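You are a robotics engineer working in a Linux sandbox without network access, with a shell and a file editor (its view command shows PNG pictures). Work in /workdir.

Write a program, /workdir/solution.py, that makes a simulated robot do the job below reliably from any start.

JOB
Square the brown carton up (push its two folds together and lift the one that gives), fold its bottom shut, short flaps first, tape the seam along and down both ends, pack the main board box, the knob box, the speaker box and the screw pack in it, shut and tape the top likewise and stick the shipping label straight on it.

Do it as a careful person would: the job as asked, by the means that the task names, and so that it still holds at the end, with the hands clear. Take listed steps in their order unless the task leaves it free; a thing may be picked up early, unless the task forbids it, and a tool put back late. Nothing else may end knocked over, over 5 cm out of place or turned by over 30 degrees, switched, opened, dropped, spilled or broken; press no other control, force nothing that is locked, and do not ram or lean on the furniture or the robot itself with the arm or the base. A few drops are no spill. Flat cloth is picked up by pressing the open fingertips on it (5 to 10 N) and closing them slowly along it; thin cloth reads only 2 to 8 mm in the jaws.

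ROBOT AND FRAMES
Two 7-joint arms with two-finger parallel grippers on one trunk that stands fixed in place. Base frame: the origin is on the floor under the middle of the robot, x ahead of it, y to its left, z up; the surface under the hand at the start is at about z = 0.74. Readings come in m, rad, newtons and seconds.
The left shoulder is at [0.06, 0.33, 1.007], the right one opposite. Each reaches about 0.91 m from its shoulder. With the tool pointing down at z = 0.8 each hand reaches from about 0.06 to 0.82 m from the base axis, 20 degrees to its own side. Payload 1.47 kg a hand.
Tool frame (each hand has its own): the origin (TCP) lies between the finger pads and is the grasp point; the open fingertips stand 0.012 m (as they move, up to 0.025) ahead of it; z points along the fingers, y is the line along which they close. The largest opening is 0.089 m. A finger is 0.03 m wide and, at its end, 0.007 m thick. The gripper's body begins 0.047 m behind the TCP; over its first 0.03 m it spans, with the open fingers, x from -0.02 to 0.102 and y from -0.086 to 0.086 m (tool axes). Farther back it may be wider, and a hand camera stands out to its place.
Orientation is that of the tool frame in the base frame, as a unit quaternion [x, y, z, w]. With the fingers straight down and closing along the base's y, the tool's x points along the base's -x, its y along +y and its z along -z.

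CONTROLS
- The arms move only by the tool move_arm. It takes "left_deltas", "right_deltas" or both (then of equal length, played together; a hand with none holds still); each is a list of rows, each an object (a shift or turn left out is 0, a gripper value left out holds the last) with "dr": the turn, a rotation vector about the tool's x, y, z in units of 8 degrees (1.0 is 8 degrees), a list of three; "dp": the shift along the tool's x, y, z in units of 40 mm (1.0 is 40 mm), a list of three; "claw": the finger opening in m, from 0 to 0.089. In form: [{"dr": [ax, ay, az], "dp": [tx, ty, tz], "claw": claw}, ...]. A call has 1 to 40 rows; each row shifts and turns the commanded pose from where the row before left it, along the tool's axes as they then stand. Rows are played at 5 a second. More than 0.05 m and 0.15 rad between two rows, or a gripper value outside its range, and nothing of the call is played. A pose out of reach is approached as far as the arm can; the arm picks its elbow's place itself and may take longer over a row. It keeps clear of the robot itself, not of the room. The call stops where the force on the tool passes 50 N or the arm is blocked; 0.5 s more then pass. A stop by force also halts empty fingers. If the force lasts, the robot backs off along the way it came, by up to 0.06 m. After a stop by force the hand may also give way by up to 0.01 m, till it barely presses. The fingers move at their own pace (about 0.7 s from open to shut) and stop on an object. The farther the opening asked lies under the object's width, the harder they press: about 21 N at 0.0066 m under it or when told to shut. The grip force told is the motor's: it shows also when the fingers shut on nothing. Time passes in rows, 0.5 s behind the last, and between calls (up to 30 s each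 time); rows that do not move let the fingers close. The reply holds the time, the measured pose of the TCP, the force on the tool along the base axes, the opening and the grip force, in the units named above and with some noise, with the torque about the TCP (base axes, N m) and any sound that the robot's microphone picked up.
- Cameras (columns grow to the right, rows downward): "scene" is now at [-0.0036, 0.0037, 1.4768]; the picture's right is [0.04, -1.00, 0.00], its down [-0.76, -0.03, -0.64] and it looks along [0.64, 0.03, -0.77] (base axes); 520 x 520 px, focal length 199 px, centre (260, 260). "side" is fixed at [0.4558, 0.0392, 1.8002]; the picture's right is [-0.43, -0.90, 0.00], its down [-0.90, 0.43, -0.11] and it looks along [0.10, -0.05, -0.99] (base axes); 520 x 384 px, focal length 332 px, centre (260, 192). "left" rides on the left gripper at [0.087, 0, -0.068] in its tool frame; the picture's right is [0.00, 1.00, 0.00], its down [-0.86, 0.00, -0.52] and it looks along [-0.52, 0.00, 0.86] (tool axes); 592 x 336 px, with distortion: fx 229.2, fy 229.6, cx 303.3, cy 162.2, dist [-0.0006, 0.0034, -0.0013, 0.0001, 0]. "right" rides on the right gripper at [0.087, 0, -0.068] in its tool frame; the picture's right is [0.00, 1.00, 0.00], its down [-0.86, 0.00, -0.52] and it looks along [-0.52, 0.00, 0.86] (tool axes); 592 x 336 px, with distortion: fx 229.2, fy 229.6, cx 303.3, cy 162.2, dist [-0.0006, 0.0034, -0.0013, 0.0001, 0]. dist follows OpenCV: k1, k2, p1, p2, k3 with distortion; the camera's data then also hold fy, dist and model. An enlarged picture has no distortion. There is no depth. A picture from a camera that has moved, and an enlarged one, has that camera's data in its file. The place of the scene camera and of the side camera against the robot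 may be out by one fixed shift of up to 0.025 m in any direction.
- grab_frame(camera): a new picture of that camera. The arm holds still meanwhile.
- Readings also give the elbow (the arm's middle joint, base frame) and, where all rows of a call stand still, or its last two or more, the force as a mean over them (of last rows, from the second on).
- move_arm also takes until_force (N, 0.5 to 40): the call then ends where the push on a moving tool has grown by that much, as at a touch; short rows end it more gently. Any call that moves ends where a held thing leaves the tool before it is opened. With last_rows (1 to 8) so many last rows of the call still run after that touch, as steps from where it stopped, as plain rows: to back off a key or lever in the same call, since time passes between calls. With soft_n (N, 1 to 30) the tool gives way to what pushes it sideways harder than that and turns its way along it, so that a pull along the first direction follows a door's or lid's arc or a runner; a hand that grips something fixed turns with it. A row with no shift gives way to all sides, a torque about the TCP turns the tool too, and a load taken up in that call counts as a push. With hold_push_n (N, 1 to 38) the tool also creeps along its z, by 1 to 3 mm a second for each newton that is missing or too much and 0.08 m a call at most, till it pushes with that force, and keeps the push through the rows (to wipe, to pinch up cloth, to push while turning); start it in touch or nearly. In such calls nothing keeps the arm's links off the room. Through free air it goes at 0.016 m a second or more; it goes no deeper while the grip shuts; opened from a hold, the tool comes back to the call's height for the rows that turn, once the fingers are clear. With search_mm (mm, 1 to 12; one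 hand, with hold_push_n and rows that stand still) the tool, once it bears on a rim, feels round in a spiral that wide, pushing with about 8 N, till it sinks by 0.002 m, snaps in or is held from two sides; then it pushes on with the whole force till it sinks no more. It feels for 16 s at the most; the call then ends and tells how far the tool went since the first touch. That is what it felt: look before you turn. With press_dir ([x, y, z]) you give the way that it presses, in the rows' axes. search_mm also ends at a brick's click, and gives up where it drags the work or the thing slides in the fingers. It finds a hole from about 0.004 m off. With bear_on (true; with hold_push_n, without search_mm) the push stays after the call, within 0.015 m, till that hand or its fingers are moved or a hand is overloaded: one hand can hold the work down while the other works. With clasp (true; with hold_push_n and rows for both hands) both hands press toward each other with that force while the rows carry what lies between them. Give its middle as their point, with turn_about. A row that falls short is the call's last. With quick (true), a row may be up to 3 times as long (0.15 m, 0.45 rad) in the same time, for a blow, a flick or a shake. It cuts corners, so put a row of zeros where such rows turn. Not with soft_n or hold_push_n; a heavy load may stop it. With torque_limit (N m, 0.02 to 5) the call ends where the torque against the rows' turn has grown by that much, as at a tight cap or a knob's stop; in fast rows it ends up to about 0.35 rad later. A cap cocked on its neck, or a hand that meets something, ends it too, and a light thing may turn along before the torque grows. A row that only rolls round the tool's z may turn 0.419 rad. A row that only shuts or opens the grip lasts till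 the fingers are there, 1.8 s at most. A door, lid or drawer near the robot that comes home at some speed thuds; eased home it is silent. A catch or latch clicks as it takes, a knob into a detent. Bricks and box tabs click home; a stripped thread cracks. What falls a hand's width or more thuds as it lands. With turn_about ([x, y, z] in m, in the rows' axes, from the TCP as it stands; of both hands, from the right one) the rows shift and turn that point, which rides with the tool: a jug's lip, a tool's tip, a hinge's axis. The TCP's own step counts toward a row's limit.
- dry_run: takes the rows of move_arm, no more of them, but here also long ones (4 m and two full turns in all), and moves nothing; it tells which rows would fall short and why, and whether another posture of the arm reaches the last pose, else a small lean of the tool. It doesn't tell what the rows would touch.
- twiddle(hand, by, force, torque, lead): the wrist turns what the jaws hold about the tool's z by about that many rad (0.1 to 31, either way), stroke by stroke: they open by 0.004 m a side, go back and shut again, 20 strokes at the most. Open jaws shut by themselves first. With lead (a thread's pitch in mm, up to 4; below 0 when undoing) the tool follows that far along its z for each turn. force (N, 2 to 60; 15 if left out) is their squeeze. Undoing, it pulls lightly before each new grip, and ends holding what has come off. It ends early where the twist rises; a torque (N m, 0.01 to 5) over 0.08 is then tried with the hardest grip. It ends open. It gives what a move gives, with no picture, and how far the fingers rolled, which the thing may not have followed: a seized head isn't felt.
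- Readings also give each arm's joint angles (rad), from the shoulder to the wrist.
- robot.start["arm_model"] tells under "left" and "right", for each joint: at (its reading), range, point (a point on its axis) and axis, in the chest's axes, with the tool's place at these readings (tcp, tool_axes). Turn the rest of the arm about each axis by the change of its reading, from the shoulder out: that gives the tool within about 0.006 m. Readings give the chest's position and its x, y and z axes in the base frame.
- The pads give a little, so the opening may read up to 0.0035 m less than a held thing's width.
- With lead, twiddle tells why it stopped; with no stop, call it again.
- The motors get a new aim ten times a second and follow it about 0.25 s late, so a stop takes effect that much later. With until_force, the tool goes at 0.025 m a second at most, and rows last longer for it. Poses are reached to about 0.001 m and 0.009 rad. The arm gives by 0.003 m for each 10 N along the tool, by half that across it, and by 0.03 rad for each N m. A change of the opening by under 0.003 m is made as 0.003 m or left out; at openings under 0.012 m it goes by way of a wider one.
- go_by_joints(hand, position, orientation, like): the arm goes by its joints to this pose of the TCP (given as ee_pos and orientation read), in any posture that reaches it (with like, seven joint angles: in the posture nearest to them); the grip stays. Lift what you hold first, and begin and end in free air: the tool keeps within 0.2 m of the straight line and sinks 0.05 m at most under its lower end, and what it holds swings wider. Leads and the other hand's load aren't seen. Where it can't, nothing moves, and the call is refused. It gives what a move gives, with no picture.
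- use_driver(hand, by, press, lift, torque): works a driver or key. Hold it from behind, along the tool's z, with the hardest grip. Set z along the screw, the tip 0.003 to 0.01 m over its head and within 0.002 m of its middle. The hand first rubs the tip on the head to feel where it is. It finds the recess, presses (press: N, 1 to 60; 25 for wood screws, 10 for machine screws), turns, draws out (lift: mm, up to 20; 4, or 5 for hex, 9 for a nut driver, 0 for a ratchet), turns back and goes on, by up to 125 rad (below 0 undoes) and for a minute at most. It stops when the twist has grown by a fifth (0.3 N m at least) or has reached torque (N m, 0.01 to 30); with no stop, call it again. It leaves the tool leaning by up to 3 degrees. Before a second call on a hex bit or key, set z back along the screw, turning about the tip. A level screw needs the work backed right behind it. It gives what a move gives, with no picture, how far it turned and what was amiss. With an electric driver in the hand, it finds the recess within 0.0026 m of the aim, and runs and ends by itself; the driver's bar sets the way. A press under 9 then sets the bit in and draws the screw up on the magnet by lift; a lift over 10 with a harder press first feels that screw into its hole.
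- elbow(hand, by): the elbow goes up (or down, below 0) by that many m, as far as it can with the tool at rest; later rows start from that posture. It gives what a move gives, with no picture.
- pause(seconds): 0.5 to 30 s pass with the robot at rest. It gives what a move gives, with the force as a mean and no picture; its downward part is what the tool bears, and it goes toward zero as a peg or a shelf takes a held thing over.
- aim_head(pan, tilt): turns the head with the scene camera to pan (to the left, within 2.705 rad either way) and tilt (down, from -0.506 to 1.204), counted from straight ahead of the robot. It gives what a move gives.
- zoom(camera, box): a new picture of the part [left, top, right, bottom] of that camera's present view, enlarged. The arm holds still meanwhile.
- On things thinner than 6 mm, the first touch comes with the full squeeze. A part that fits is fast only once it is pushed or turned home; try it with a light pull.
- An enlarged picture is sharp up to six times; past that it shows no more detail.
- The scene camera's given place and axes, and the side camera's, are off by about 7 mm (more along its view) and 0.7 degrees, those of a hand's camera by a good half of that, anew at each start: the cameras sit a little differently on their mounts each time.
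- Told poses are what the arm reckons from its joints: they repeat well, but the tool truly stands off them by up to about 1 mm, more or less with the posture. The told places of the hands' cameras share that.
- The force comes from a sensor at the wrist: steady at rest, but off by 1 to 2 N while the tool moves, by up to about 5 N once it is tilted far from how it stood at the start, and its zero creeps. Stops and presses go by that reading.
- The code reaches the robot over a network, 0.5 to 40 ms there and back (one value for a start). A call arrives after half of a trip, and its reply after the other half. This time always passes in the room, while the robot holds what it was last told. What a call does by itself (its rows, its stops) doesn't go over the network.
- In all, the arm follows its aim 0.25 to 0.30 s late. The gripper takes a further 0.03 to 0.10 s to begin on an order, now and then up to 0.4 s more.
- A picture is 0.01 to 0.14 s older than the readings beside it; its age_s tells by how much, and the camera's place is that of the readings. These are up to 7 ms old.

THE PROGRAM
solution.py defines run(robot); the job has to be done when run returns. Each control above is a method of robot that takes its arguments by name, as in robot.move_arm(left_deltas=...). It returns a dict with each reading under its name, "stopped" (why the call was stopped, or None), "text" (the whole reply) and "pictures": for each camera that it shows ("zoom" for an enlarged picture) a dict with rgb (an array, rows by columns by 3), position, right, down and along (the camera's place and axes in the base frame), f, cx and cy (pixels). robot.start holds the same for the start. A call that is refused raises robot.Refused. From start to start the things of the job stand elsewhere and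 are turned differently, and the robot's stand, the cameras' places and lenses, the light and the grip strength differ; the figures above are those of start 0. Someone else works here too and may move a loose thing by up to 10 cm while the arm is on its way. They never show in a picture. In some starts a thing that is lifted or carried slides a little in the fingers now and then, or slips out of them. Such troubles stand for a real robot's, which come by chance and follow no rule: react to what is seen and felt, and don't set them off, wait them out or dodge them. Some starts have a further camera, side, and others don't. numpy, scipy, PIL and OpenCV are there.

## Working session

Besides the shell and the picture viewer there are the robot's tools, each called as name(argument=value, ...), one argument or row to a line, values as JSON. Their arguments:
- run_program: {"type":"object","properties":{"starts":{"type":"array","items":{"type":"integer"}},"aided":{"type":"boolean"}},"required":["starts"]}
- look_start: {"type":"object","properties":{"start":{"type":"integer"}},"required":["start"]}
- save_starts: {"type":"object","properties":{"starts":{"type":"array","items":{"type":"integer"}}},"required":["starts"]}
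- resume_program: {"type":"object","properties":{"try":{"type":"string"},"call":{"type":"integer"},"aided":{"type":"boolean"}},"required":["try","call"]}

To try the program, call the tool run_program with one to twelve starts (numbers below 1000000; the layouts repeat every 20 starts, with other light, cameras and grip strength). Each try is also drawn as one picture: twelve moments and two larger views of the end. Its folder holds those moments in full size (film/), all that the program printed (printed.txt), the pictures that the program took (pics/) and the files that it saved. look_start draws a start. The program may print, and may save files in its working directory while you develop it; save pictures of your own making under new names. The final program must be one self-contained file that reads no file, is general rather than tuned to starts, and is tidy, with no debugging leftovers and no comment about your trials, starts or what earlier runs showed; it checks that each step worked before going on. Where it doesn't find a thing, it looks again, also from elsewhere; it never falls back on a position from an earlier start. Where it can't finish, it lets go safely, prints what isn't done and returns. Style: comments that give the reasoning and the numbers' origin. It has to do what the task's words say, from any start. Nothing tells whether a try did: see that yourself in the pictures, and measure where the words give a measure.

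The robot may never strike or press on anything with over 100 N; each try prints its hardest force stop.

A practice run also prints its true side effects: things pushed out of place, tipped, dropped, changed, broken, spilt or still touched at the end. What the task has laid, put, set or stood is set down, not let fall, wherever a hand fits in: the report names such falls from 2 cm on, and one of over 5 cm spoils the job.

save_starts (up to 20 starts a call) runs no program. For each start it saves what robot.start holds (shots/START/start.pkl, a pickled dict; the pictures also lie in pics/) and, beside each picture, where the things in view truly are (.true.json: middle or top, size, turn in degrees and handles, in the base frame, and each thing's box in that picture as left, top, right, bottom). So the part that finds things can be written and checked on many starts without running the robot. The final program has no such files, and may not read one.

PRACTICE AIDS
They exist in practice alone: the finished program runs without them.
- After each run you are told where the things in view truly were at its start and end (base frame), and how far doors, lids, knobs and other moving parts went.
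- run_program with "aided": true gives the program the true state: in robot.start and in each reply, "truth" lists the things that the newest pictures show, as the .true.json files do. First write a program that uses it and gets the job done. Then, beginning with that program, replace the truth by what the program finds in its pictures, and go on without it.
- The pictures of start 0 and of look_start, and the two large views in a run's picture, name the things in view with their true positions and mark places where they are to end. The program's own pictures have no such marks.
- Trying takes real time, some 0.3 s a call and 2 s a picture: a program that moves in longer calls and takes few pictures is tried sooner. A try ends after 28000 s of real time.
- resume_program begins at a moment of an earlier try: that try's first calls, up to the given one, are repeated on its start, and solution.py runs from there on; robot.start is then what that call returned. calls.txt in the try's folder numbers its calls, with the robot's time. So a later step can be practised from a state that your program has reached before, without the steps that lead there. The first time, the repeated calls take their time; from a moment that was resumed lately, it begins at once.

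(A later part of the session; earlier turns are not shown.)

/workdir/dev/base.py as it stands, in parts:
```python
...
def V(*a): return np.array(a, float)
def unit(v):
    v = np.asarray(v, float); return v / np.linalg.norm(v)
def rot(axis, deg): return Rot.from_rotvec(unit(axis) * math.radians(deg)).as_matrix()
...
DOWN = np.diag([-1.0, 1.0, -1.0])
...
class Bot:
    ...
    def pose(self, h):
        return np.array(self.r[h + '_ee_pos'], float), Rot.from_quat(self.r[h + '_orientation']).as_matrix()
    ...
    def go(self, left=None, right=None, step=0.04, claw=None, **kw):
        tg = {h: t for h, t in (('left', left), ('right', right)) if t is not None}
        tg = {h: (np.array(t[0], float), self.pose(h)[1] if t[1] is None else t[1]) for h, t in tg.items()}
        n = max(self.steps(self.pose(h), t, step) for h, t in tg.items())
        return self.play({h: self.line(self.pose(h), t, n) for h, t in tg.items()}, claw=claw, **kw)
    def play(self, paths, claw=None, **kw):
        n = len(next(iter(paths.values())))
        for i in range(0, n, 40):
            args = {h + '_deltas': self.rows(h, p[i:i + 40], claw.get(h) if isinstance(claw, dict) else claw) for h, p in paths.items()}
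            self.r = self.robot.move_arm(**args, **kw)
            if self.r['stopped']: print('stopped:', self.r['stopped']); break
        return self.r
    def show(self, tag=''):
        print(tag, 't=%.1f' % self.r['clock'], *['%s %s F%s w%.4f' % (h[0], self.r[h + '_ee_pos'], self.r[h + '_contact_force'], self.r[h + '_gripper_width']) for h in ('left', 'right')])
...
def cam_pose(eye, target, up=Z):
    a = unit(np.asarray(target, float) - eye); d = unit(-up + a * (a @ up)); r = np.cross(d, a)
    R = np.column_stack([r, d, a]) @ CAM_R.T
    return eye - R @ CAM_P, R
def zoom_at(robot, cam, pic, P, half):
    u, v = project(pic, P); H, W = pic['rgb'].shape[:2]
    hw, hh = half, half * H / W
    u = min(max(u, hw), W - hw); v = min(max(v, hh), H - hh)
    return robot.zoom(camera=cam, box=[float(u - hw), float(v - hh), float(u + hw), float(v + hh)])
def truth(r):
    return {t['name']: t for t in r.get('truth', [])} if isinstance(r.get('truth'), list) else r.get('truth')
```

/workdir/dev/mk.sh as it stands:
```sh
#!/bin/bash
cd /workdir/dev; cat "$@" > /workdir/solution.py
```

View /tmp/m.png

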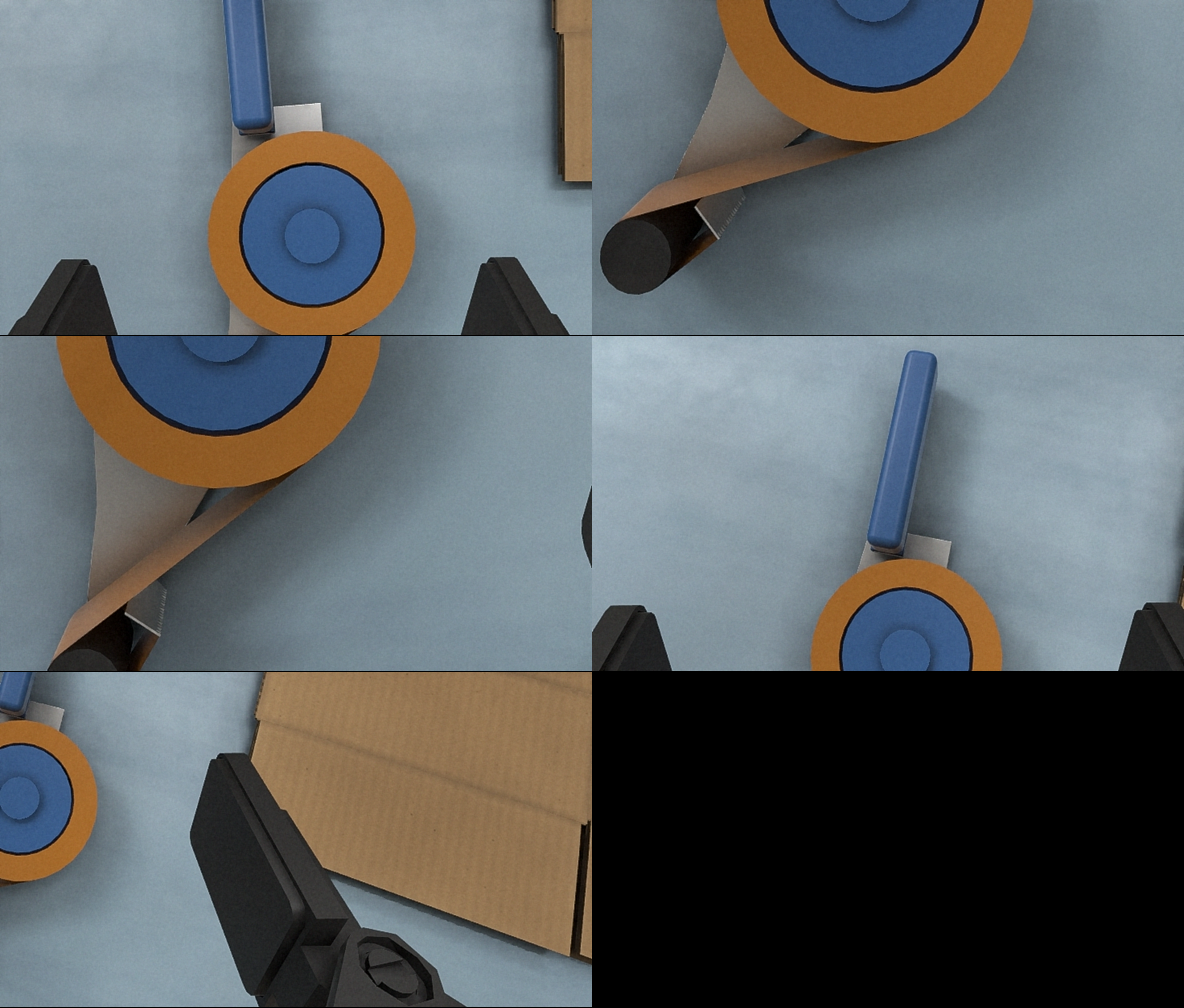

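```bash
cd /workdir/dev && cat > e1.py <<'EOF'
def run(robot):
    b = Bot(robot)
    r = b.go(left=(V(0.35, 0.45, 1.1), DOWN), right=(V(0.35, -0.5, 1.1), DOWN))
    r = b.go(right=(V(0.52, -0.47, 1.0), DOWN))
    r = b.go(right=(V(0.52, -0.47, 1.0), rot(Z, 90) @ DOWN)); print(r['text'])
    r = b.go(right=(V(0.52, -0.47, 1.0), DOWN)); print(r['text'])
    r = b.go(right=(V(0.52, -0.47, 1.0), rot(Z, -90) @ DOWN)); print(r['text'])
    rows = b.rows('right', [(V(0.52, -0.47, 1.0), rot(Z, 60) @ DOWN), (V(0.52, -0.47, 1.0), rot(Z, 120) @ DOWN)])
    r = robot.dry_run(right_deltas=rows); print(r)
    r = b.go(right=(V(0.52, -0.47, 1.0), DOWN)); 
    r = robot.grab_frame(camera='right')
    T = truth(r); g = T['blue tape gun']; print(g)
    c = np.array(g['centre'])
    def view(eye, tgt, up, half):
        p, R = cam_pose(eye, tgt, up)
        print('view', p.round(3), R[:, 2].round(2))
        b.go(right=(b.pose('right')[0] * V(1, 1, 0) + V(0, 0, 1.02), None))
        b.go(right=(V(p[0], p[1], 1.02), R)); b.go(right=(p, R)); b.show()
        pic = robot.grab_frame(camera='right')['pictures']['right']
        zoom_at(robot, 'right', pic, tgt, half)
    view(c + V(0, 0, 0.36), c, -X, 200)
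    nose = c + V(0.13, -0.02, 0)
    view(nose + V(0, 0, 0.22), nose, -X, 60)
    view(nose + V(-0.03, 0.2, 0.12), nose, -Z, 70)
    view(c + V(-0.1, 0.24, 0.15), c - V(0.07, 0.02, 0), -Z, 140)
    sheet = V(0.76, -0.19, 0.85)
    view(sheet + V(-0.28, 0, 0.2), sheet, -Z, 200)
EOF
./mk.sh base.py e1.py
```

```text
(no output)
```

run_program(
  starts=[15],
  aided=true,
)

```text
start 15: the program ran to its end; ended at 33 s after 33 calls; force stops 0; side effects: none; picture: runs/004_start15/film.png
truly, at the start (base frame, m): brown carton middle [0.336, -0.066, 0.742], turned -90.0 degrees; main board box middle [0.3, 0.107, 0.753], turned -89.0 degrees; brown carton inside top [0.294, -0.067, 0.833], turned -90.0 degrees; knob box middle [0.306, 0.235, 0.754], turned -64.0 degrees; speaker box middle [0.509, 0.259, 0.755], turned 135.0 degrees; screw pack middle [0.441, 0.155, 0.756], turned -120.0 degrees; shipping label middle [0.594, 0.109, 0.815], turned -65.0 degrees; brown carton back top flap middle [0.43, -0.246, 0.752], turned to 0.0 degrees (shut 90.0, open 0.0); brown carton front top flap middle [0.43, -0.066, 0.742], turned to 0.0 degrees (shut 90.0, open 0.0); brown carton left top flap middle [0.426, -0.041, 0.749], turned to 0.0 degrees (shut 90.0, open 0.0); brown carton back wall middle [0.336, -0.246, 0.752], turned to 178.0 degrees (shut 90.0, open 0.0); label feeder middle [0.618, 0.12, 0.777], turned -65.0 degrees; brown carton left wall middle [0.336, -0.041, 0.749], turned to 2.0 degrees (shut 90.0, open 0.0); brown carton back bottom flap middle [0.242, -0.246, 0.752], turned to 0.0 degrees (shut 90.0, open 0.0); brown carton left bottom flap middle [0.246, -0.041, 0.749], turned to 0.0 degrees (shut 90.0, open 0.0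); brown carton front bottom flap middle [0.242, -0.067, 0.742], turned to 0.0 degrees (shut 90.0, open 0.0)
truly, at the end (base frame, m): brown carton middle [0.336, -0.066, 0.742], turned -90.0 degrees; main board box middle [0.3, 0.107, 0.753], turned -89.0 degrees; brown carton inside top [0.294, -0.067, 0.833], turned -90.0 degrees; knob box middle [0.306, 0.235, 0.754], turned -64.0 degrees; speaker box middle [0.509, 0.259, 0.755], turned 135.0 degrees; screw pack middle [0.441, 0.155, 0.756], turned -120.0 degrees; shipping label middle [0.594, 0.109, 0.815], turned -65.0 degrees; leaflet middle [0.782, -0.205, 0.873], turned -105.0 degrees; brown carton back top flap middle [0.43, -0.246, 0.752], turned to 0.0 degrees (shut 90.0, open 0.0); brown carton front top flap middle [0.43, -0.066, 0.742], turned to 0.0 degrees (shut 90.0, open 0.0); brown carton left top flap middle [0.426, -0.041, 0.749], turned to 0.0 degrees (shut 90.0, open 0.0); brown carton back wall middle [0.336, -0.246, 0.752], turned to 178.0 degrees (shut 90.0, open 0.0); label feeder middle [0.618, 0.12, 0.777], turned -65.0 degrees; brown carton left wall middle [0.336, -0.041, 0.749], turned to 2.0 degrees (shut 90.0, open 0.0); blue tape gun middle [0.466, -0.527, 0.769], turned 4.0 degrees; brown carton back bottom flap middle [0.242, -0.246, 0.752], turned to 0.0 degrees (shut 90.0, open 0.0)
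truly, parts that move: brown carton back top flap turns from 90 (shut) to 0 (open) degrees: 0 at the start, 0 to 0 on the way, 0 at the end; brown carton front top flap turns from 90 (shut) to 0 (open) degrees: 0 at the start, 0 to 0 on the way, 0 at the end; brown carton left top flap turns from 90 (shut) to 0 (open) degrees: 0 at the start, 0 to 0 on the way, 0 at the end; brown carton back wall turns from 90 (shut) to 0 (open) degrees: 178 at the start, 178 to 178 on the way, 178 at the end; brown carton left wall turns from 90 (shut) to 0 (open) degrees: 2 at the start, 2 to 2 on the way, 2 at the end; brown carton back bottom flap turns from 90 (shut) to 0 (open) degrees: 0 at the start, 0 to 0 on the way, 0 at the end; brown carton left bottom flap turns from 90 (shut) to 0 (open) degrees: 0 at the start, 0 to 0 on the way, 0 at the end; brown carton front bottom flap turns from 90 (shut) to 0 (open) degrees: 0 at the start, 0 to 0 on the way, 0 at the end
59, 0.755], 'size': [0.046, 0.046, 0.03], 'yaw': 135.0, 'tilt': 0, 'foot_top_z': [0.74, 0.77]}, {'name': 'screw pack', 'centre': [0.441, 0.155, 0.756], 'size': [0.046, 0.046, 0.033], 'yaw': -120.0, 'tilt': 0, 'foot_top_z': [0.74, 0.773]}, {'name': 'shipping label', 'centre': [0.594, 0.109, 0.815], 'size': [0.092, 0.114, 0.0], 'yaw': -65.0, 'tilt': 0, 'foot_top_z': [0.814, 0.816]}, {'name': 'blue tape gun', 'centre': [0.466, -0.527, 0.769], 'size': [0.307, 0.125, 0.058], 'yaw': 4.0, 'tilt': 0, 'foot_top_z': [0.74, 0.798], 'handles': [[0.374, -0.552, 0.769]]}, {'name': 'brown carton back top flap', 'centre': [0.43, -0.246, 0.752], 'handles': [[0.467, -0.246, 0.752]], 'moves': 'turns', 'axis': [0.0, 1.0, 0.0], 'pivot': [0.384, -0.246, 0.752], 'now': 0.0, 'shut_open': [90.0, 0.0]}, {'name': 'brown carton back wall',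 'centre': [0.336, -0.246, 0.752], 'moves': 'turns', 'axis': [-1.0, 0.0, 0.0], 'pivot': [0.336, -0.361, 0.75], 'now': 178.0, 'shut_open': [90.0, 0.0]}, {'name': 'returns bin', 'centre': [0.863, -0.65, 1.103], 'size': [0.135, 0.177, 0.1], 'yaw': -90.0, 'tilt': 1, 'foot_top_z': [1.052, 1.154]}, {'name': 'leaflet', 'centre': [0.782, -0.205, 0.873], 'size': [0.42, 0.193, 0.265], 'yaw': -105.0, 'tilt': 0, 'foot_top_z': [0.74, 1.005]}, {'name': 'brown carton back bottom flap', 'centre': [0.242, -0.246, 0.752], 'handles': [[0.205, -0.284, 0.752]], 'moves': 'turns', 'axis': [0.0, -1.0, 0.0], 'pivot': [0.288, -0.246, 0.752], 'now': 0.0, 'shut_open': [90.0, 0.0]}], 'pictures': {}}
{'name': 'blue tape gun', 'centre': [0.466, -0.527, 0.769], 'size': [0.307, 0.125, 0.058], 'yaw': 4.0, 'tilt': 0, 'foot_top_z': [0.74, 0.798], 'handles': [[0.374, -0.552, 0.769]]}
view [ 0.505 -0.527  1.026] [-0.52  0.   -0.86]
 t=16.2 l [0.3505, 0.4497, 1.1007] F[-0.2, -0.2, 0.0] w0.0888 r [0.505, -0.5271, 1.0244] F[0.0, 0.1, 0.2] w0.0888
view [ 0.635 -0.547  0.886] [-0.52  0.   -0.86]
 t=18.9 l [0.3506, 0.4497, 1.1006] F[-0.1, -0.1, -0.1] w0.0888 r [0.5448, -0.5324, 1.0124] F[0.2, -0.2, 0.1] w0.0888
view [ 0.582 -0.455  0.87 ] [ 0.07 -0.47 -0.88]
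 t=24.3 l [0.3505, 0.4498, 1.1006] F[-0.4, -0.2, -0.1] w0.0888 r [0.5812, -0.455, 0.8697] F[-0.4, 0.5, 0.4] w0.0888
view [ 0.379 -0.395  0.902] [ 0.06 -0.48 -0.87]
 t=28.6 l [0.3505, 0.4498, 1.1006] F[-0.2, 0.1, -0.1] w0.0888 r [0.379, -0.3937, 0.9008] F[0.0, 0.3, -0.1] w0.0888
view [ 0.587 -0.19   1.022] [ 0.4   0.   -0.92]
 t=33.2 l [0.3505, 0.4498, 1.1006] F[0.1, -0.2, 0.2] w0.0888 r [0.5869, -0.1906, 1.0222] F[-0.1, 0.1, 0.2] w0.0888
```

```bash
cd /workdir; grep -v "^left_\|^chest\|^head\|^{" runs/004_start15/printed.txt | cut -c1-400 | head -50; grep "^{'stopped" runs/004_start15/printed.txt | cut -c1-600; cat > dev/mont.py <<'EOF'
import sys, glob
from PIL import Image, ImageDraw
# usage: mont.py cols scale files...
cols=int(sys.argv[1]); sc=float(sys.argv[2]); fs=sys.argv[3:]
ims=[Image.open(f).convert('RGB') for f in fs]
ims=[im.resize((int(im.width*sc),int(im.height*sc)),Image.LANCZOS) for im in ims]
w=max(i.width for i in ims); h=max(i.height for i in ims)
M=Image.new('RGB',(w*cols,h*((len(ims)+cols-1)//cols)))
for i,(im,f) in enumerate(zip(ims,fs)):
    ImageDraw.Draw(im).text((3,3),'/'.join(f.split('/')[-3:]).replace('/pics','').replace('.png',''),fill=(255,255,0))
    M.paste(im,((i%cols)*w,(i//cols)*h))
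M.save('/tmp/m.png')
EOF
python3 dev/mont.py 2 1 runs/004_start15/pics/0*_zoom.png
```

```text
clock: 6.2
right_ee_pos: [0.5211, -0.4699, 0.9987]
right_orientation: [-0.255, 0.967, -0.001, 0.001]
right_contact_force: [-0.1, 0.0, 0.1]
right_torque: [0.0, -0.02, 0.01]
right_gripper_width: 0.0888
right_gripper_force: 0.1
right_joint angles: [1.962, -1.681, -0.831, 1.796, -1.515, 2.314, -3.061]
right_elbow: [0.208, -0.588, 1.0101]
right hand out of reach, approached as far as the arm can: row 5 (row 5: joint 7 at its end (1 is at the shoulder); short by 0.0 m and 0.122 rad)
right joints allow a turn about the tool's z of: [6.109, 0.0]
clock: 7.5
right_ee_pos: [0.519, -0.4699, 1.0009]
right_orientation: [0.003, 1.0, -0.002, -0.003]
right_contact_force: [0.0, 0.1, 0.1]
right_torque: [-0.02, -0.01, 0.0]
right_gripper_width: 0.0888
right_gripper_force: 0.1
right_joint angles: [1.951, -1.66, -0.843, 1.792, -1.494, 2.306, -2.539]
right_elbow: [0.2061, -0.5889, 1.0159]
right joints allow a turn about the tool's z of: [5.585, -0.349]
clock: 10.4
right_ee_pos: [0.5204, -0.47, 0.9995]
right_orientation: [0.707, 0.708, 0.001, 0.001]
right_contact_force: [0.2, 0.3, 0.2]
right_torque: [-0.05, 0.01, 0.0]
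right_gripper_width: 0.0888
right_gripper_force: 0.0
right_joint angles: [1.929, -1.642, -0.867, 1.796, -1.477, 2.271, -0.981]
right_elbow: [0.201, -0.5922, 1.0198]
right joints allow a turn about the tool's z of: [4.014, -1.92]
view [ 0.505 -0.527  1.026] [-0.52  0.   -0.86]
 t=16.2 l [0.3505, 0.4497, 1.1007] F[-0.2, -0.2, 0.0] w0.0888 r [0.505, -0.5271, 1.0244] F[0.0, 0.1, 0.2] w0.0888
view [ 0.635 -0.547  0.886] [-0.52  0.   -0.86]
 t=18.9 l [0.3506, 0.4497, 1.1006] F[-0.1, -0.1, -0.1] w0.0888 r [0.5448, -0.5324, 1.0124] F[0.2, -0.2, 0.1] w0.0888
view [ 0.582 -0.455  0.87 ] [ 0.07 -0.47 -0.88]
 t=24.3 l [0.3505, 0.4498, 1.1006] F[-0.4, -0.2, -0.1] w0.0888 r [0.5812, -0.455, 0.8697] F[-0.4, 0.5, 0.4] w0.0888
view [ 0.379 -0.395  0.902] [ 0.06 -0.48 -0.87]
 t=28.6 l [0.3505, 0.4498, 1.1006] F[-0.2, 0.1, -0.1] w0.0888 r [0.379, -0.3937, 0.9008] F[0.0, 0.3, -0.1] w0.0888
view [ 0.587 -0.19   1.022] [ 0.4   0.   -0.92]
 t=33.2 l [0.3505, 0.4498, 1.1006] F[0.1, -0.2, 0.2] w0.0888 r [0.5869, -0.1906, 1.0222] F[-0.1, 0.1, 0.2] w0.0888
{'stopped': None, 'text': 'right hand would fall short: row 1, 2 (row 1: joint 7 at its end (1 is at the shoulder); short by 0.0 m and 0.541 rad; another posture of the arm reaches the last pose)', 'right hand would fall short': 'row 1, 2 (row 1: joint 7 at its end (1 is at the shoulder); short by 0.0 m and 0.541 rad; another posture of the arm reaches the last pose)', 'truth': [{'name': 'brown carton', 'centre': [0.336, -0.066, 0.742], 'size': [0.23, 0.096, 0.004], 'yaw': -90.0, 'tilt': 0, 'foot_top_z': [0.74, 0.743]}, {'name': 'main board box', 'centre': [0.3, 0.107, 0.753], 'size': [0.052, 
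```

View /tmp/m.png

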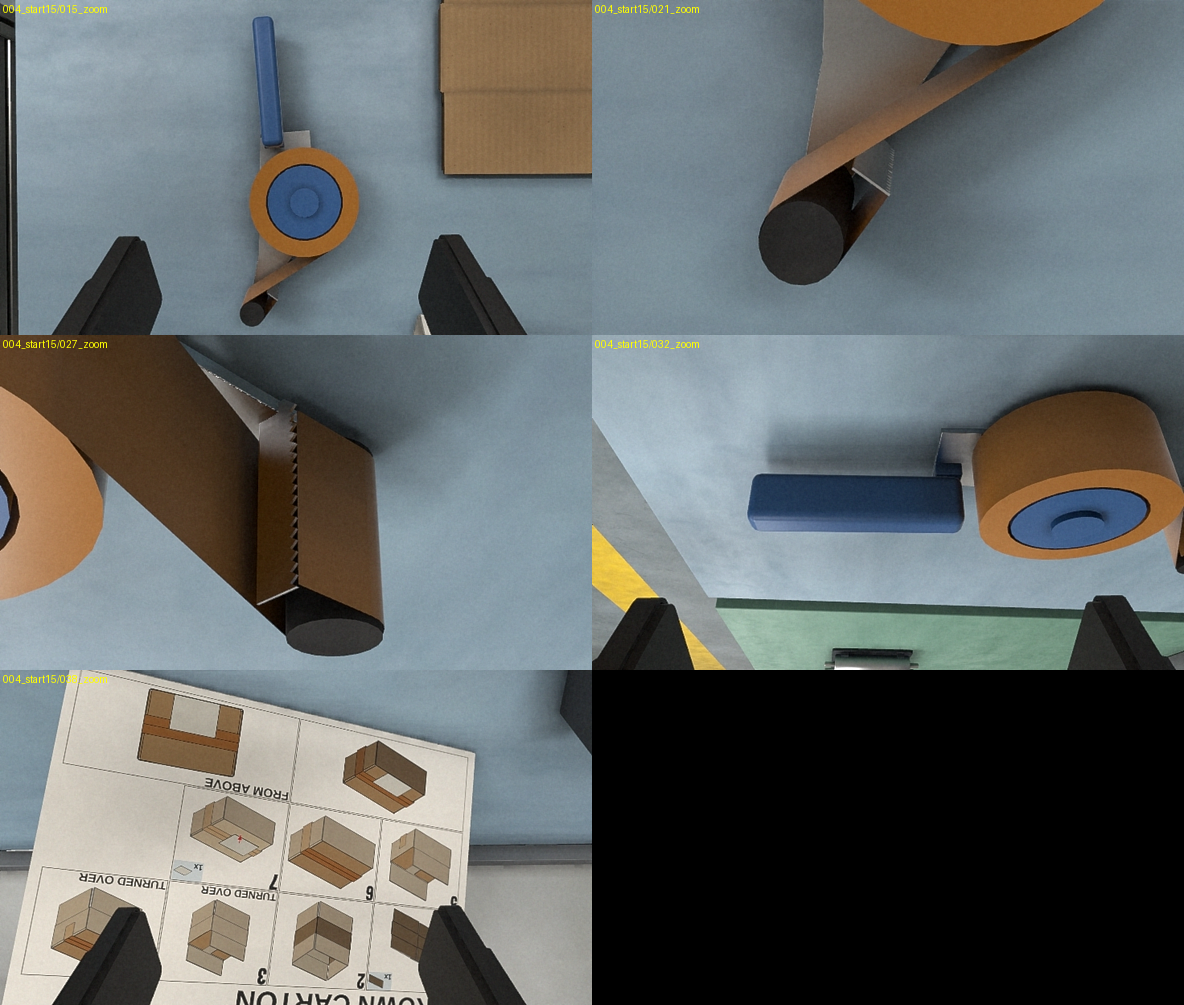

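```bash
cd /workdir/dev
cat > kin.py <<'EOF'
class Arm:
    """Joint-space model from robot.start['arm_model']."""
    def __init__(self, model, chest):
        self.at = np.array(model['at']); self.lo, self.hi = np.array(model['range']).T
        self.point = np.array(model['point']) + chest
        self.axis = np.array([unit(a) for a in model['axis']])
        self.tcp = np.array(model['tcp']) + chest
        self.tool = Rot.from_matrix(np.array(model['tool_axes']).T).as_matrix()
        self.cross = [np.cross(np.eye(3), a) for a in self.axis]
    def fk(self, q):
        R, t = np.eye(3), np.zeros(3); pts, axs = np.empty((7, 3)), np.empty((7, 3))
        for i, d in enumerate(q - self.at):
            pts[i] = R @ self.point[i] + t; axs[i] = R @ self.axis[i]
            K = self.cross[i]
            R = R @ (np.eye(3) + math.sin(d) * K + (1 - math.cos(d)) * K @ K)
            t = pts[i] - R @ self.point[i]
        return R @ self.tcp + t, R @ self.tool, pts, axs
    def ik(self, p, R, q, iters=60, pull=0.15):
        q = np.array(q, float)
        for k in range(iters):
            p1, R1, pts, axs = self.fk(q)
            e = np.r_[p - p1, 0.3 * Rot.from_matrix(R @ R1.T).as_rotvec()]
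            J = np.vstack([np.cross(axs, p1 - pts).T, 0.3 * axs.T])
            Ji = J.T @ np.linalg.inv(J @ J.T + 1e-4 * np.eye(6))
            # spare freedom: elbow high, joints off their ends
            g = np.zeros(7); g[:3] = np.cross(axs[:3], pts[3] - pts[:3])[:, 2] * 4
            g += 3 * (np.maximum(0, self.lo + 0.4 - q) - np.maximum(0, q - self.hi + 0.4))
            dq = Ji @ e + (pull if k < iters - 8 else 0) * (np.eye(7) - Ji @ J) @ g
            q = np.clip(q + dq * min(1, 0.4 / (np.abs(dq).max() + 1e-9)), self.lo, self.hi)
        p1, R1 = self.fk(q)[:2]
        return q, np.linalg.norm(p - p1) + 0.3 * np.linalg.norm(Rot.from_matrix(R @ R1.T).as_rotvec())
EOF
cat > t1.py <<'EOF'
exec(open('base.py').read()); exec(open('kin.py').read())
import pickle
s=pickle.load(open('../shots/0/start.pkl','rb'))
A={h:Arm(s['arm_model'][h],V(0,0,1.007)) for h in ('left','right')}
np.set_printoptions(precision=3,suppress=True)
if __name__=='__main__':
    print(A['right'].fk(V(1.929, -1.642, -0.867, 1.796, -1.477, 2.271, -0.981))[:3])
    print(A['left'].fk(V(0.764, -0.845, -0.693, 2.126, -0.503, 1.712, -2.957))[:3])
    print(A['right'].fk(np.zeros(7)))
    print(A['left'].fk(np.zeros(7)))
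    for p in [(0.5,-0.3,0.8),(0.35,-0.5,1.1),(0.7,-0.5,0.8),(0.75,-0.1,0.8)]:
        print(A['right'].ik(V(*p),rot(Z,-180)@DOWN,V(0,0,0,1.5,0,1.5,0)))
EOF
python3 t1.py
```

```text
(array([ 0.521, -0.471,  1.   ]), array([[-0.001,  1.   ,  0.003],
       [ 1.   ,  0.001, -0.002],
       [-0.002,  0.003, -1.   ]]), array([[ 0.06 , -0.33 ,  1.007],
       [ 0.06 , -0.33 ,  1.007],
       [ 0.162, -0.604,  0.986],
       [ 0.201, -0.592,  1.02 ],
       [ 0.457, -0.512,  1.247],
       [ 0.457, -0.512,  1.247],
       [ 0.52 , -0.47 ,  1.15 ]]))
(array([0.35, 0.45, 1.1 ]), array([[-1.   , -0.001, -0.002],
       [-0.001,  1.   , -0.   ],
       [ 0.002, -0.   , -1.   ]]), array([[ 0.06 ,  0.33 ,  1.007],
       [ 0.06 ,  0.33 ,  1.007],
       [-0.098,  0.482,  1.202],
       [-0.056,  0.487,  1.232],
       [ 0.275,  0.464,  1.347],
       [ 0.275,  0.464,  1.347],
       [ 0.35 ,  0.45 ,  1.25 ]]))
(array([-0.041, -0.33 ,  1.889]), array([[-1.,  0., -0.],
       [-0., -1.,  0.],
       [-0.,  0.,  1.]]), array([[ 0.06 , -0.33 ,  1.007],
       [ 0.06 , -0.33 ,  1.007],
       [ 0.06 , -0.33 ,  1.3  ],
       [ 0.113, -0.33 ,  1.3  ],
       [ 0.035, -0.33 ,  1.643],
       [ 0.035, -0.33 ,  1.643],
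       [-0.041, -0.33 ,  1.74 ]]), array([[ 0.,  0.,  1.],
       [-0.,  1.,  0.],
       [-0.,  0.,  1.],
       [-0.,  1., -0.],
       [-0., -0.,  1.],
       [-0.,  1., -0.],
       [-0.,  0.,  1.]]))
(array([-0.041,  0.33 ,  1.889]), array([[-1., -0., -0.],
       [ 0., -1.,  0.],
       [-0.,  0.,  1.]]), array([[ 0.06 ,  0.33 ,  1.007],
       [ 0.06 ,  0.33 ,  1.007],
       [ 0.06 ,  0.33 ,  1.3  ],
       [ 0.112,  0.33 ,  1.3  ],
       [ 0.035,  0.33 ,  1.643],
       [ 0.035,  0.33 ,  1.643],
       [-0.041,  0.33 ,  1.74 ]]), array([[ 0.,  0., -1.],
       [ 0.,  1.,  0.],
       [-0., -0., -1.],
       [ 0.,  1., -0.],
       [-0., -0., -1.],
       [-0.,  1., -0.],
       [ 0., -0., -1.]]))
(array([ 0.036,  0.19 ,  0.032,  2.348, -0.011,  0.604,  0.076]), np.float64(3.091695779215396e-16))
(array([-0.37 , -0.477, -0.119,  2.108, -0.055,  1.508, -0.472]), np.float64(4.863193658350598e-16))
(array([-0.238,  0.848, -0.033,  1.279,  0.029,  1.016, -0.275]), np.float64(6.25271048590962e-16))
(array([ 0.319,  1.358,  0.018,  0.353, -0.018,  1.425,  0.325]), np.float64(0.004174279316599866))
```

```bash
cd /workdir/dev && cat >> base.py <<'EOF'
np.set_printoptions(precision=4, suppress=True, linewidth=200)
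def state(r, tag=''):
    T = truth(r) or {}
    c = T.get('brown carton')
    s = ' '.join('%s=%s' % (''.join(w[0] for w in n.split()[2:]), t['now']) for n, t in sorted(T.items()) if 'now' in t)
    print('   STATE', tag, c and (c['centre'], c['yaw'], c['tilt']), s)
def snap(robot, P, half=60, cam='scene'):
    pic = snap.pics.get(cam) or robot.start['pictures'].get(cam)
    if pic is None or 'rgb' not in pic: pic = robot.grab_frame(camera=cam)['pictures'][cam]
    snap.pics[cam] = pic
    return zoom_at(robot, cam, pic, P, half)
snap.pics = {}
NAT = np.diag([1.0, -1.0, -1.0])
def short(r): return [k + ': ' + str(v) for k, v in r.items() if 'reach' in k or 'sound' in k or 'hear' in k]
EOF
python3 - <<'EOF'
import re
s=open('/workdir/dev/base.py').read()
s=s.replace("""            if self.r['stopped']: print('stopped:', self.r['stopped']); break
""","""            extra = [l for l in self.r['text'].split('\\n') if not l.startswith(('left_', 'right_', 'chest', 'head', 'clock', 'left joints', 'right joints'))]
            if extra: print('   !!', extra)
            if self.r['stopped']: break
""")
open('/workdir/dev/base.py','w').write(s)
EOF
cat > e2.py <<'EOF'
def run(robot):
    b = Bot(robot)
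    T = truth(robot.start); c = T['brown carton']
    o = V(c['centre'][0], c['centre'][1], 0.74); ex = rot(Z, c['yaw'] + 90) @ X; ey = np.cross(Z, ex)
    print([ (n,t) for n,t in T.items() if 'flap' in n or 'wall' in n])
    b.go(left=(V(0.42, 0.25, 1.05), rot(Z, 90) @ DOWN), right=(V(0.42, -0.25, 1.05), rot(Z, -90) @ DOWN))
    b.go(left=(V(0.42, 0.25, 1.05), rot(Z, 180) @ DOWN), right=(V(0.42, -0.25, 1.05), rot(Z, -180) @ DOWN))
    # look at right gripper with the left camera
    p, R = cam_pose(V(0.42, 0.2, 1.12), V(0.42, -0.2, 1.08), Z)
    b.go(left=(p, R), right=(V(0.42, -0.2, 1.0), NAT)); b.show()
    robot.zoom(camera='left', box=[130, 60, 480, 260])
    b.go(right=(V(0.42, -0.2, 1.0), rot(Z, 90) @ NAT)); b.show()
    robot.zoom(camera='left', box=[130, 60, 480, 260])
    b.go(right=(V(0.42, -0.2, 1.0), rot(Z, 90) @ NAT), claw=0.0); b.r = robot.pause(seconds=1)
    robot.zoom(camera='left', box=[130, 60, 480, 260])
    b.go(right=(V(0.42, -0.2, 1.0), NAT)); b.show()
    robot.zoom(camera='left', box=[130, 60, 480, 260])
    q = o - ey * 0.34
    b.go(right=(q + Z * 0.045, NAT), left=(V(0.42, 0.25, 1.05), NAT))
    for cl in (0.0, 0.03, 0.06, 0.089):
        b.go(right=(q + Z * 0.035, NAT), claw=cl); robot.pause(seconds=1)
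        b.go(right=(q, NAT), step=0.002, until_force=6); b.show('touch %g' % cl)
        if cl == 0:
            for i in range(2):
                b.r = robot.move_arm(right_deltas=[{}] * 3); b.show('zero rows')
            for i in range(3):
                b.r = robot.move_arm(right_deltas=[{'dp': [0, 0, 0.05]}, {}, {}]); b.show('2mm')
            for i in range(2):
                b.r = robot.move_arm(right_deltas=[{}] * 3); b.show('zero rows')
            b.r = robot.move_arm(left_deltas=[{}] * 3); b.show('left zero rows')
        b.go(right=(q + Z * 0.035, NAT)); b.show()
EOF
./mk.sh base.py kin.py e2.py
```

```text
(no output)
```

run_program(
  starts=[10],
  aided=true,
)

```text
start 10: the program ran to its end; ended at 54 s after 36 calls; force stops 0; side effects: none; picture: runs/005_start10/film.png
truly, at the start (base frame, m): brown carton middle [0.445, -0.116, 0.742], turned -88.0 degrees; main board box middle [0.423, 0.09, 0.753], turned 17.0 degrees; brown carton inside top [0.403, -0.117, 0.833], turned -88.0 degrees; knob box middle [0.45, 0.229, 0.754], turned 26.0 degrees; speaker box middle [0.584, 0.296, 0.755], turned 97.0 degrees; screw pack middle [0.566, 0.136, 0.756], turned -119.0 degrees; shipping label middle [0.676, 0.129, 0.815], turned -84.0 degrees; brown carton left wall middle [0.444, -0.091, 0.749], turned to 2.0 degrees (shut 90.0, open 0.0); brown carton left bottom flap middle [0.354, -0.094, 0.749], turned to 0.0 degrees (shut 90.0, open 0.0); brown carton front bottom flap middle [0.351, -0.119, 0.742], turned to 0.0 degrees (shut 90.0, open 0.0); brown carton left top flap middle [0.534, -0.087, 0.749], turned to 0.0 degrees (shut 90.0, open 0.0); brown carton front top flap middle [0.539, -0.112, 0.742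], turned to 0.0 degrees (shut 90.0, open 0.0); brown carton back wall middle [0.452, -0.295, 0.752], turned to 178.0 degrees (shut 90.0, open 0.0); brown carton back bottom flap middle [0.358, -0.299, 0.752], turned to 0.0 degrees (shut 90.0, open 0.0); brown carton back top flap middle [0.546, -0.292, 0.752], turned to 0.0 degrees (shut 90.0, open 0.0); label feeder middle [0.702, 0.131, 0.777], turned -84.0 degrees
truly, at the end (base frame, m): brown carton middle [0.445, -0.116, 0.742], turned -88.0 degrees; main board box middle [0.423, 0.09, 0.753], turned 17.0 degrees; brown carton inside top [0.403, -0.117, 0.833], turned -88.0 degrees; knob box middle [0.45, 0.229, 0.754], turned 26.0 degrees; speaker box middle [0.584, 0.296, 0.755], turned 97.0 degrees; screw pack middle [0.566, 0.136, 0.756], turned -119.0 degrees; shipping label middle [0.676, 0.129, 0.815], turned -84.0 degrees; brown carton right wall middle [0.453, -0.321, 0.745], turned to 2.0 degrees (shut 90.0, open 0.0); brown carton back wall middle [0.452, -0.295, 0.752], turned to 178.0 degrees (shut 90.0, open 0.0); brown carton right bottom flap middle [0.363, -0.324, 0.745], turned to 0.0 degrees (shut 90.0, open 0.0); brown carton right top flap middle [0.543, -0.317, 0.745], turned to 0.0 degrees (shut 90.0, open 0.0); brown carton back bottom flap middle [0.358, -0.299, 0.752], turned to 0.0 degrees (shut 90.0, open 0.0); brown carton back top flap middle [0.546, -0.292, 0.752], turned to 0.0 degrees (shut 90.0, open 0.0); blue tape gun middle [0.581, -0.57, 0.769], turned -13.0 degrees; brown carton front bottom flap middle [0.351, -0.119, 0.742], turned to -0.0 degrees (shut 90.0, open 0.0); brown carton front top flap middle [0.539, -0.112, 0.742], turned to -0.0 degrees (shut 90.0, open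 0.0)
truly, parts that move: brown carton left wall turns from 90 (shut) to 0 (open) degrees: 2 at the start, 2 to 2 on the way, 2 at the end; brown carton left bottom flap turns from 90 (shut) to 0 (open) degrees: 0 at the start, 0 to 0 on the way, 0 at the end; brown carton front bottom flap turns from 90 (shut) to 0 (open) degrees: 0 at the start, 0 to 0 on the way, -0 at the end; brown carton left top flap turns from 90 (shut) to 0 (open) degrees: 0 at the start, 0 to 0 on the way, 0 at the end; brown carton front top flap turns from 90 (shut) to 0 (open) degrees: 0 at the start, 0 to 0 on the way, -0 at the end; brown carton back wall turns from 90 (shut) to 0 (open) degrees: 178 at the start, 178 to 178 on the way, 178 at the end; brown carton back bottom flap turns from 90 (shut) to 0 (open) degrees: 0 at the start, 0 to 0 on the way, 0 at the end; brown carton back top flap turns from 90 (shut) to 0 (open) degrees: 0 at the start, 0 to 0 on the way, 0 at the end
ar along as the tool got"]
touch 0 t=26.8 l [0.4194, 0.2505, 1.0502] F[-0.1, -0.2, 0.2] w0.0887 r [0.4573, -0.4556, 0.7643] F[0.3, 0.0, 0.6] w0.0000
zero rows t=27.9 l [0.4194, 0.2506, 1.0502] F[0.0, -0.2, 0.1] w0.0887 r [0.4573, -0.4556, 0.7643] F[0.2, 0.1, 0.4] w0.0000
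zero rows t=29.0 l [0.4194, 0.2506, 1.0502] F[-0.1, -0.2, 0.1] w0.0887 r [0.4573, -0.4556, 0.7643] F[0.3, 0.2, 0.5] w0.0000
2mm t=30.2 l [0.4193, 0.2506, 1.0502] F[-0.2, -0.2, 0.1] w0.0887 r [0.4573, -0.4557, 0.7643] F[-1.8, 0.7, 5.6] w0.0000
2mm t=31.3 l [0.4192, 0.2507, 1.0502] F[-0.1, -0.1, 0.1] w0.0887 r [0.4573, -0.4557, 0.7643] F[-4.1, 1.4, 10.8] w0.0000
2mm t=32.5 l [0.4193, 0.2507, 1.0503] F[-0.1, -0.2, 0.2] w0.0887 r [0.4573, -0.4557, 0.7643] F[-6.2, 1.9, 16.1] w0.0000
zero rows t=33.6 l [0.4193, 0.2507, 1.0503] F[-0.1, -0.2, 0.2] w0.0887 r [0.4573, -0.4557, 0.7643] F[-6.3, 2.0, 16.2] w0.0000
zero rows t=34.8 l [0.4193, 0.2507, 1.0503] F[-0.1, -0.2, 0.2] w0.0887 r [0.4573, -0.4557, 0.7643] F[-6.4, 2.0, 16.3] w0.0000
left zero rows t=35.9 l [0.4193, 0.2507, 1.0503] F[-0.1, -0.3, 0.1] w0.0887 r [0.4573, -0.4557, 0.7643] F[-6.4, 2.1, 16.4] w0.0000
 t=36.6 l [0.4196, 0.2505, 1.0502] F[-0.2, -0.1, 0.2] w0.0887 r [0.4568, -0.4555, 0.7687] F[0.1, -0.1, -0.1] w0.0000
   !! ["stopped in row 8 (right hand): the force on the tool changed by as much as was asked; the commanded pose now lies on the row's line, as far along as the tool got"]
touch 0.03 t=41.5 l [0.4196, 0.2504, 1.0502] F[-0.2, -0.3, 0.2] w0.0887 r [0.4569, -0.4561, 0.7652] F[0.1, 0.2, 0.5] w0.0301
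 t=42.3 l [0.4196, 0.2505, 1.0502] F[-0.1, -0.3, 0.2] w0.0887 r [0.4563, -0.4553, 0.7742] F[0.2, -0.1, -0.2] w0.0301
   !! ["stopped in row 10 (right hand): the force on the tool changed by as much as was asked; the commanded pose now lies on the row's line, as far along as the tool got"]
touch 0.06 t=47.1 l [0.4196, 0.2505, 1.0502] F[-0.1, -0.2, 0.2] w0.0887 r [0.4574, -0.4565, 0.7612] F[-0.1, 0.2, 0.8] w0.0599
 t=47.8 l [0.4196, 0.2505, 1.0502] F[-0.2, -0.2, 0.4] w0.0887 r [0.4569, -0.4549, 0.7746] F[-0.1, -0.2, 0.3] w0.0599
   !! ["stopped in row 11 (right hand): the force on the tool changed by as much as was asked; the commanded pose now lies on the row's line, as far along as the tool got"]
touch 0.089 t=53.4 l [0.4196, 0.2505, 1.0502] F[-0.1, -0.2, 0.3] w0.0887 r [0.4572, -0.4561, 0.7594] F[0.0, -0.1, 0.9] w0.0887
 t=54.3 l [0.4197, 0.2504, 1.0502] F[0.0, -0.2, 0.2] w0.0887 r [0.4561, -0.4558, 0.7744] F[0.0, -0.2, 0.0] w0.0887
```

```bash
cd /workdir; d=$(ls -d runs/* | tail -1); cat $d/printed.txt | cut -c1-2500; python3 dev/mont.py 2 1 $d/pics/0*_zoom.png
```

```text
[('brown carton left wall', {'name': 'brown carton left wall', 'centre': [0.444, -0.091, 0.749], 'moves': 'turns', 'axis': [-1.0, -0.04, 0.0], 'pivot': [0.448, -0.181, 0.75], 'now': 2.0, 'shut_open': [90.0, 0.0]}), ('brown carton left bottom flap', {'name': 'brown carton left bottom flap', 'centre': [0.354, -0.094, 0.749], 'handles': [[0.318, -0.124, 0.75]], 'moves': 'turns', 'axis': [0.04, -1.0, 0.03], 'pivot': [0.4, -0.092, 0.749], 'now': 0.0, 'shut_open': [90.0, 0.0]}), ('brown carton front bottom flap', {'name': 'brown carton front bottom flap', 'centre': [0.351, -0.119, 0.742], 'handles': [[0.313, -0.083, 0.742]], 'moves': 'turns', 'axis': [-0.04, 1.0, 0.0], 'pivot': [0.397, -0.118, 0.742], 'now':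 0.0, 'shut_open': [90.0, 0.0]}), ('brown carton left top flap', {'name': 'brown carton left top flap', 'centre': [0.534, -0.087, 0.749], 'handles': [[0.571, -0.086, 0.749]], 'moves': 'turns', 'axis': [-0.04, 1.0, -0.03], 'pivot': [0.488, -0.089, 0.749], 'now': 0.0, 'shut_open': [90.0, 0.0]}), ('brown carton front top flap', {'name': 'brown carton front top flap', 'centre': [0.539, -0.112, 0.742], 'handles': [[0.576, -0.111, 0.742]], 'moves': 'turns', 'axis': [0.04, -1.0, 0.0], 'pivot': [0.493, -0.114, 0.742], 'now': 0.0, 'shut_open': [90.0, 0.0]}), ('brown carton back wall', {'name': 'brown carton back wall', 'centre': [0.452, -0.295, 0.752], 'moves': 'turns', 'axis': [-1.0, -0.04, 0.0], 'pivot': [0.457, -0.41, 0.75], 'now': 178.0, 'shut_open': [90.0, 0.0]}), ('brown carton back bottom flap', {'name': 'brown carton back bottom flap', 'centre': [0.358, -0.299, 0.752], 'handles': [[0.323, -0.338, 0.752]], 'moves': 'turns', 'axis': [0.04, -1.0, 0.0], 'pivot': [0.404, -0.297, 0.752], 'now': 0.0, 'shut_open': [90.0, 0.0]}), ('brown carton back top flap', {'name': 'brown carton back top flap', 'centre': [0.546, -0.292, 0.752], 'handles': [[0.583, -0.29, 0.752]], 'moves': 'turns', 'axis': [-0.04, 1.0, 0.0], 'pivot': [0.5, -0.294, 0.752], 'now': 0.0, 'shut_open': [90.0, 0.0]})]
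 t=10.0 l [0.4202, 0.1003, 1.0694] F[-0.2, 0.3, -1.8] w0.0887 r [0.4195, -0.2004, 0.9992] F[0.1, 0.2, 0.1] w0.0887
 t=13.0 l [0.4201, 0.1006, 1.0695] F[-0.2, 0.1, -1.7] w0.0887 r [0.4199, -0.2002, 1.0001] F[-0.1, 0.0, -0.2] w0.0887
 t=18.2 l [0.4201, 0.1006, 1.0695] F[-0.2, 0.2, -1.6] w0.0887 r [0.4204, -0.2003, 1.0005] F[0.0, 0.0, -0.2] w0.0000
   !! ["stopped in row 8 (right hand): the force on the tool changed by as much as was asked; the commanded pose now lies on the row's line, as far along as the tool got"]
touch 0 t=26.8 l [0.4194, 0.2505, 1.0502] F[-0.1, -0.2, 0.2] w0.0887 r [0.4573, -0.4556, 0.7643] F[0.3, 0.0, 0.6] w0.0000
zero rows t=27.9 l [0.4194, 0.2506, 1.0502] F[0.0, -0.2, 0.1] w0.0887 r [0.4573, -0.4556, 0.7643] F[0.2, 0.1, 0.4] w0.0000
zero rows t=29.0 l [0.4194, 0.2506, 1.0502] F[-0.1, -0.2, 0.1] w0.0887 r [0.4573, -0.4556, 0.7643] F[0.3, 0.2, 0.5] w0.0000
2mm t=30.2 l [0.4193, 0.2506, 1.0502] F[-0.2, -0.2, 0.1] w0.0887 r [0.4573, -0.4557, 0.7643] F[-1.8, 0.7, 5.6] w0.0000
2mm t=31.3 l [0.4192, 0.2507, 1.0502] F[-0.1, -0.1, 0.1] w0.0887 r [0.4573, -0.4557, 0.7643] F[-4.1, 1.4, 10.8] w0.0000
2mm t=32.5 l [0.4193, 0.2507, 1.0503] F[-0.1, -0.2, 0.2] w0.0887 r [0.4573, -0.4557, 0.7643] F[-6.2, 1.9, 16.1] w0.0000
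zero rows t=33.6 l [0.4193, 0.2507, 1.0503] F[-0.1, -0.2, 0.2] w0.0887 r [0.4573, -0.4557, 0.7643] F[-6.3, 2.0, 16.2] w0.0000
zero rows t=34.8 l [0.4193, 0.2507, 1.0503] F[-0.1, -0.2, 0.2] w0.0887 r [0.4573, -0.4557, 0.7643] F[-6.4, 2.0, 16.3] w0.0000
left zero rows t=35.9 l [0.4193, 0.2507, 1.0503] F[-0.1, -0.3, 0.1] w0.0887 r [0.4573, -0.4557, 0.7643] F[-6.4, 2.1, 16.4] w0.0000
 t=36.6 l [0.4196, 0.2505, 1.0502] F[-0.2, -0.1, 0.2] w0.0887 r [0.4568, -0.4555, 0.7687] F[0.1, -0.1, -0.1] w0.0000
   !! ["stopped in row 8 (right hand): the force on the tool changed by as much as was asked; the commanded pose now lies on the row's line, as far along as the tool got"]
touch 0.03 t=41.5 l [0.4196, 0.2504, 1.0502] F[-0.2, -0.3, 0.2] w0.0887 r [0.4569, -0.4561, 0.7652] F[0.1, 0.2, 0.5] w0.0301
 t=42.3 l [0.4196, 0.2505, 1.0502] F[-0.1, -0.3, 0.2] w0.0887 r [0.4563, -0.4553, 0.7742] F[0.2, -0.1, -0.2] w0.0301
   !! ["stopped in row 10 (right hand): the force on the tool changed by as much as was asked; the commanded pose now lies on the row's line, as far along as the tool got"]
touch 0.06 t=47.1 l [0.4196, 0.2505, 1.0502] F[-0.1, -0.2, 0.2] w0.0887 r [0.4574, -0.4565, 0.7612] F[-0.1, 0.2, 0.8] w0.0599
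 t=47.8 l [0.4196, 0.2505, 1.0502] F[-0.2, -0.2, 0.4] w0.0887 r [0.4569, -0.4549, 0.7746] F[-0.1, -0.2, 0.3] w0.0599
   !! ["stopped in row 11 (right hand): the force on the tool changed by as much as was asked; the commanded pose now lies on the row's line, as far along as the tool got"]
touch 0.089 t=53.4 l [0.4196, 0.2505, 1.0502] F[-0.1, -0.2, 0.3] w0.0887 r [0.4572, -0.4561, 0.7594] F[0.0, -0.1, 0.9] w0.0887
 t=54.3 l [0.4197, 0.2504, 1.0502] F[0.0, -0.2, 0.2] w0.0887 r [0.4561, -0.4558, 0.7744] F[0.0, -0.2, 0.0] w0.0887
```

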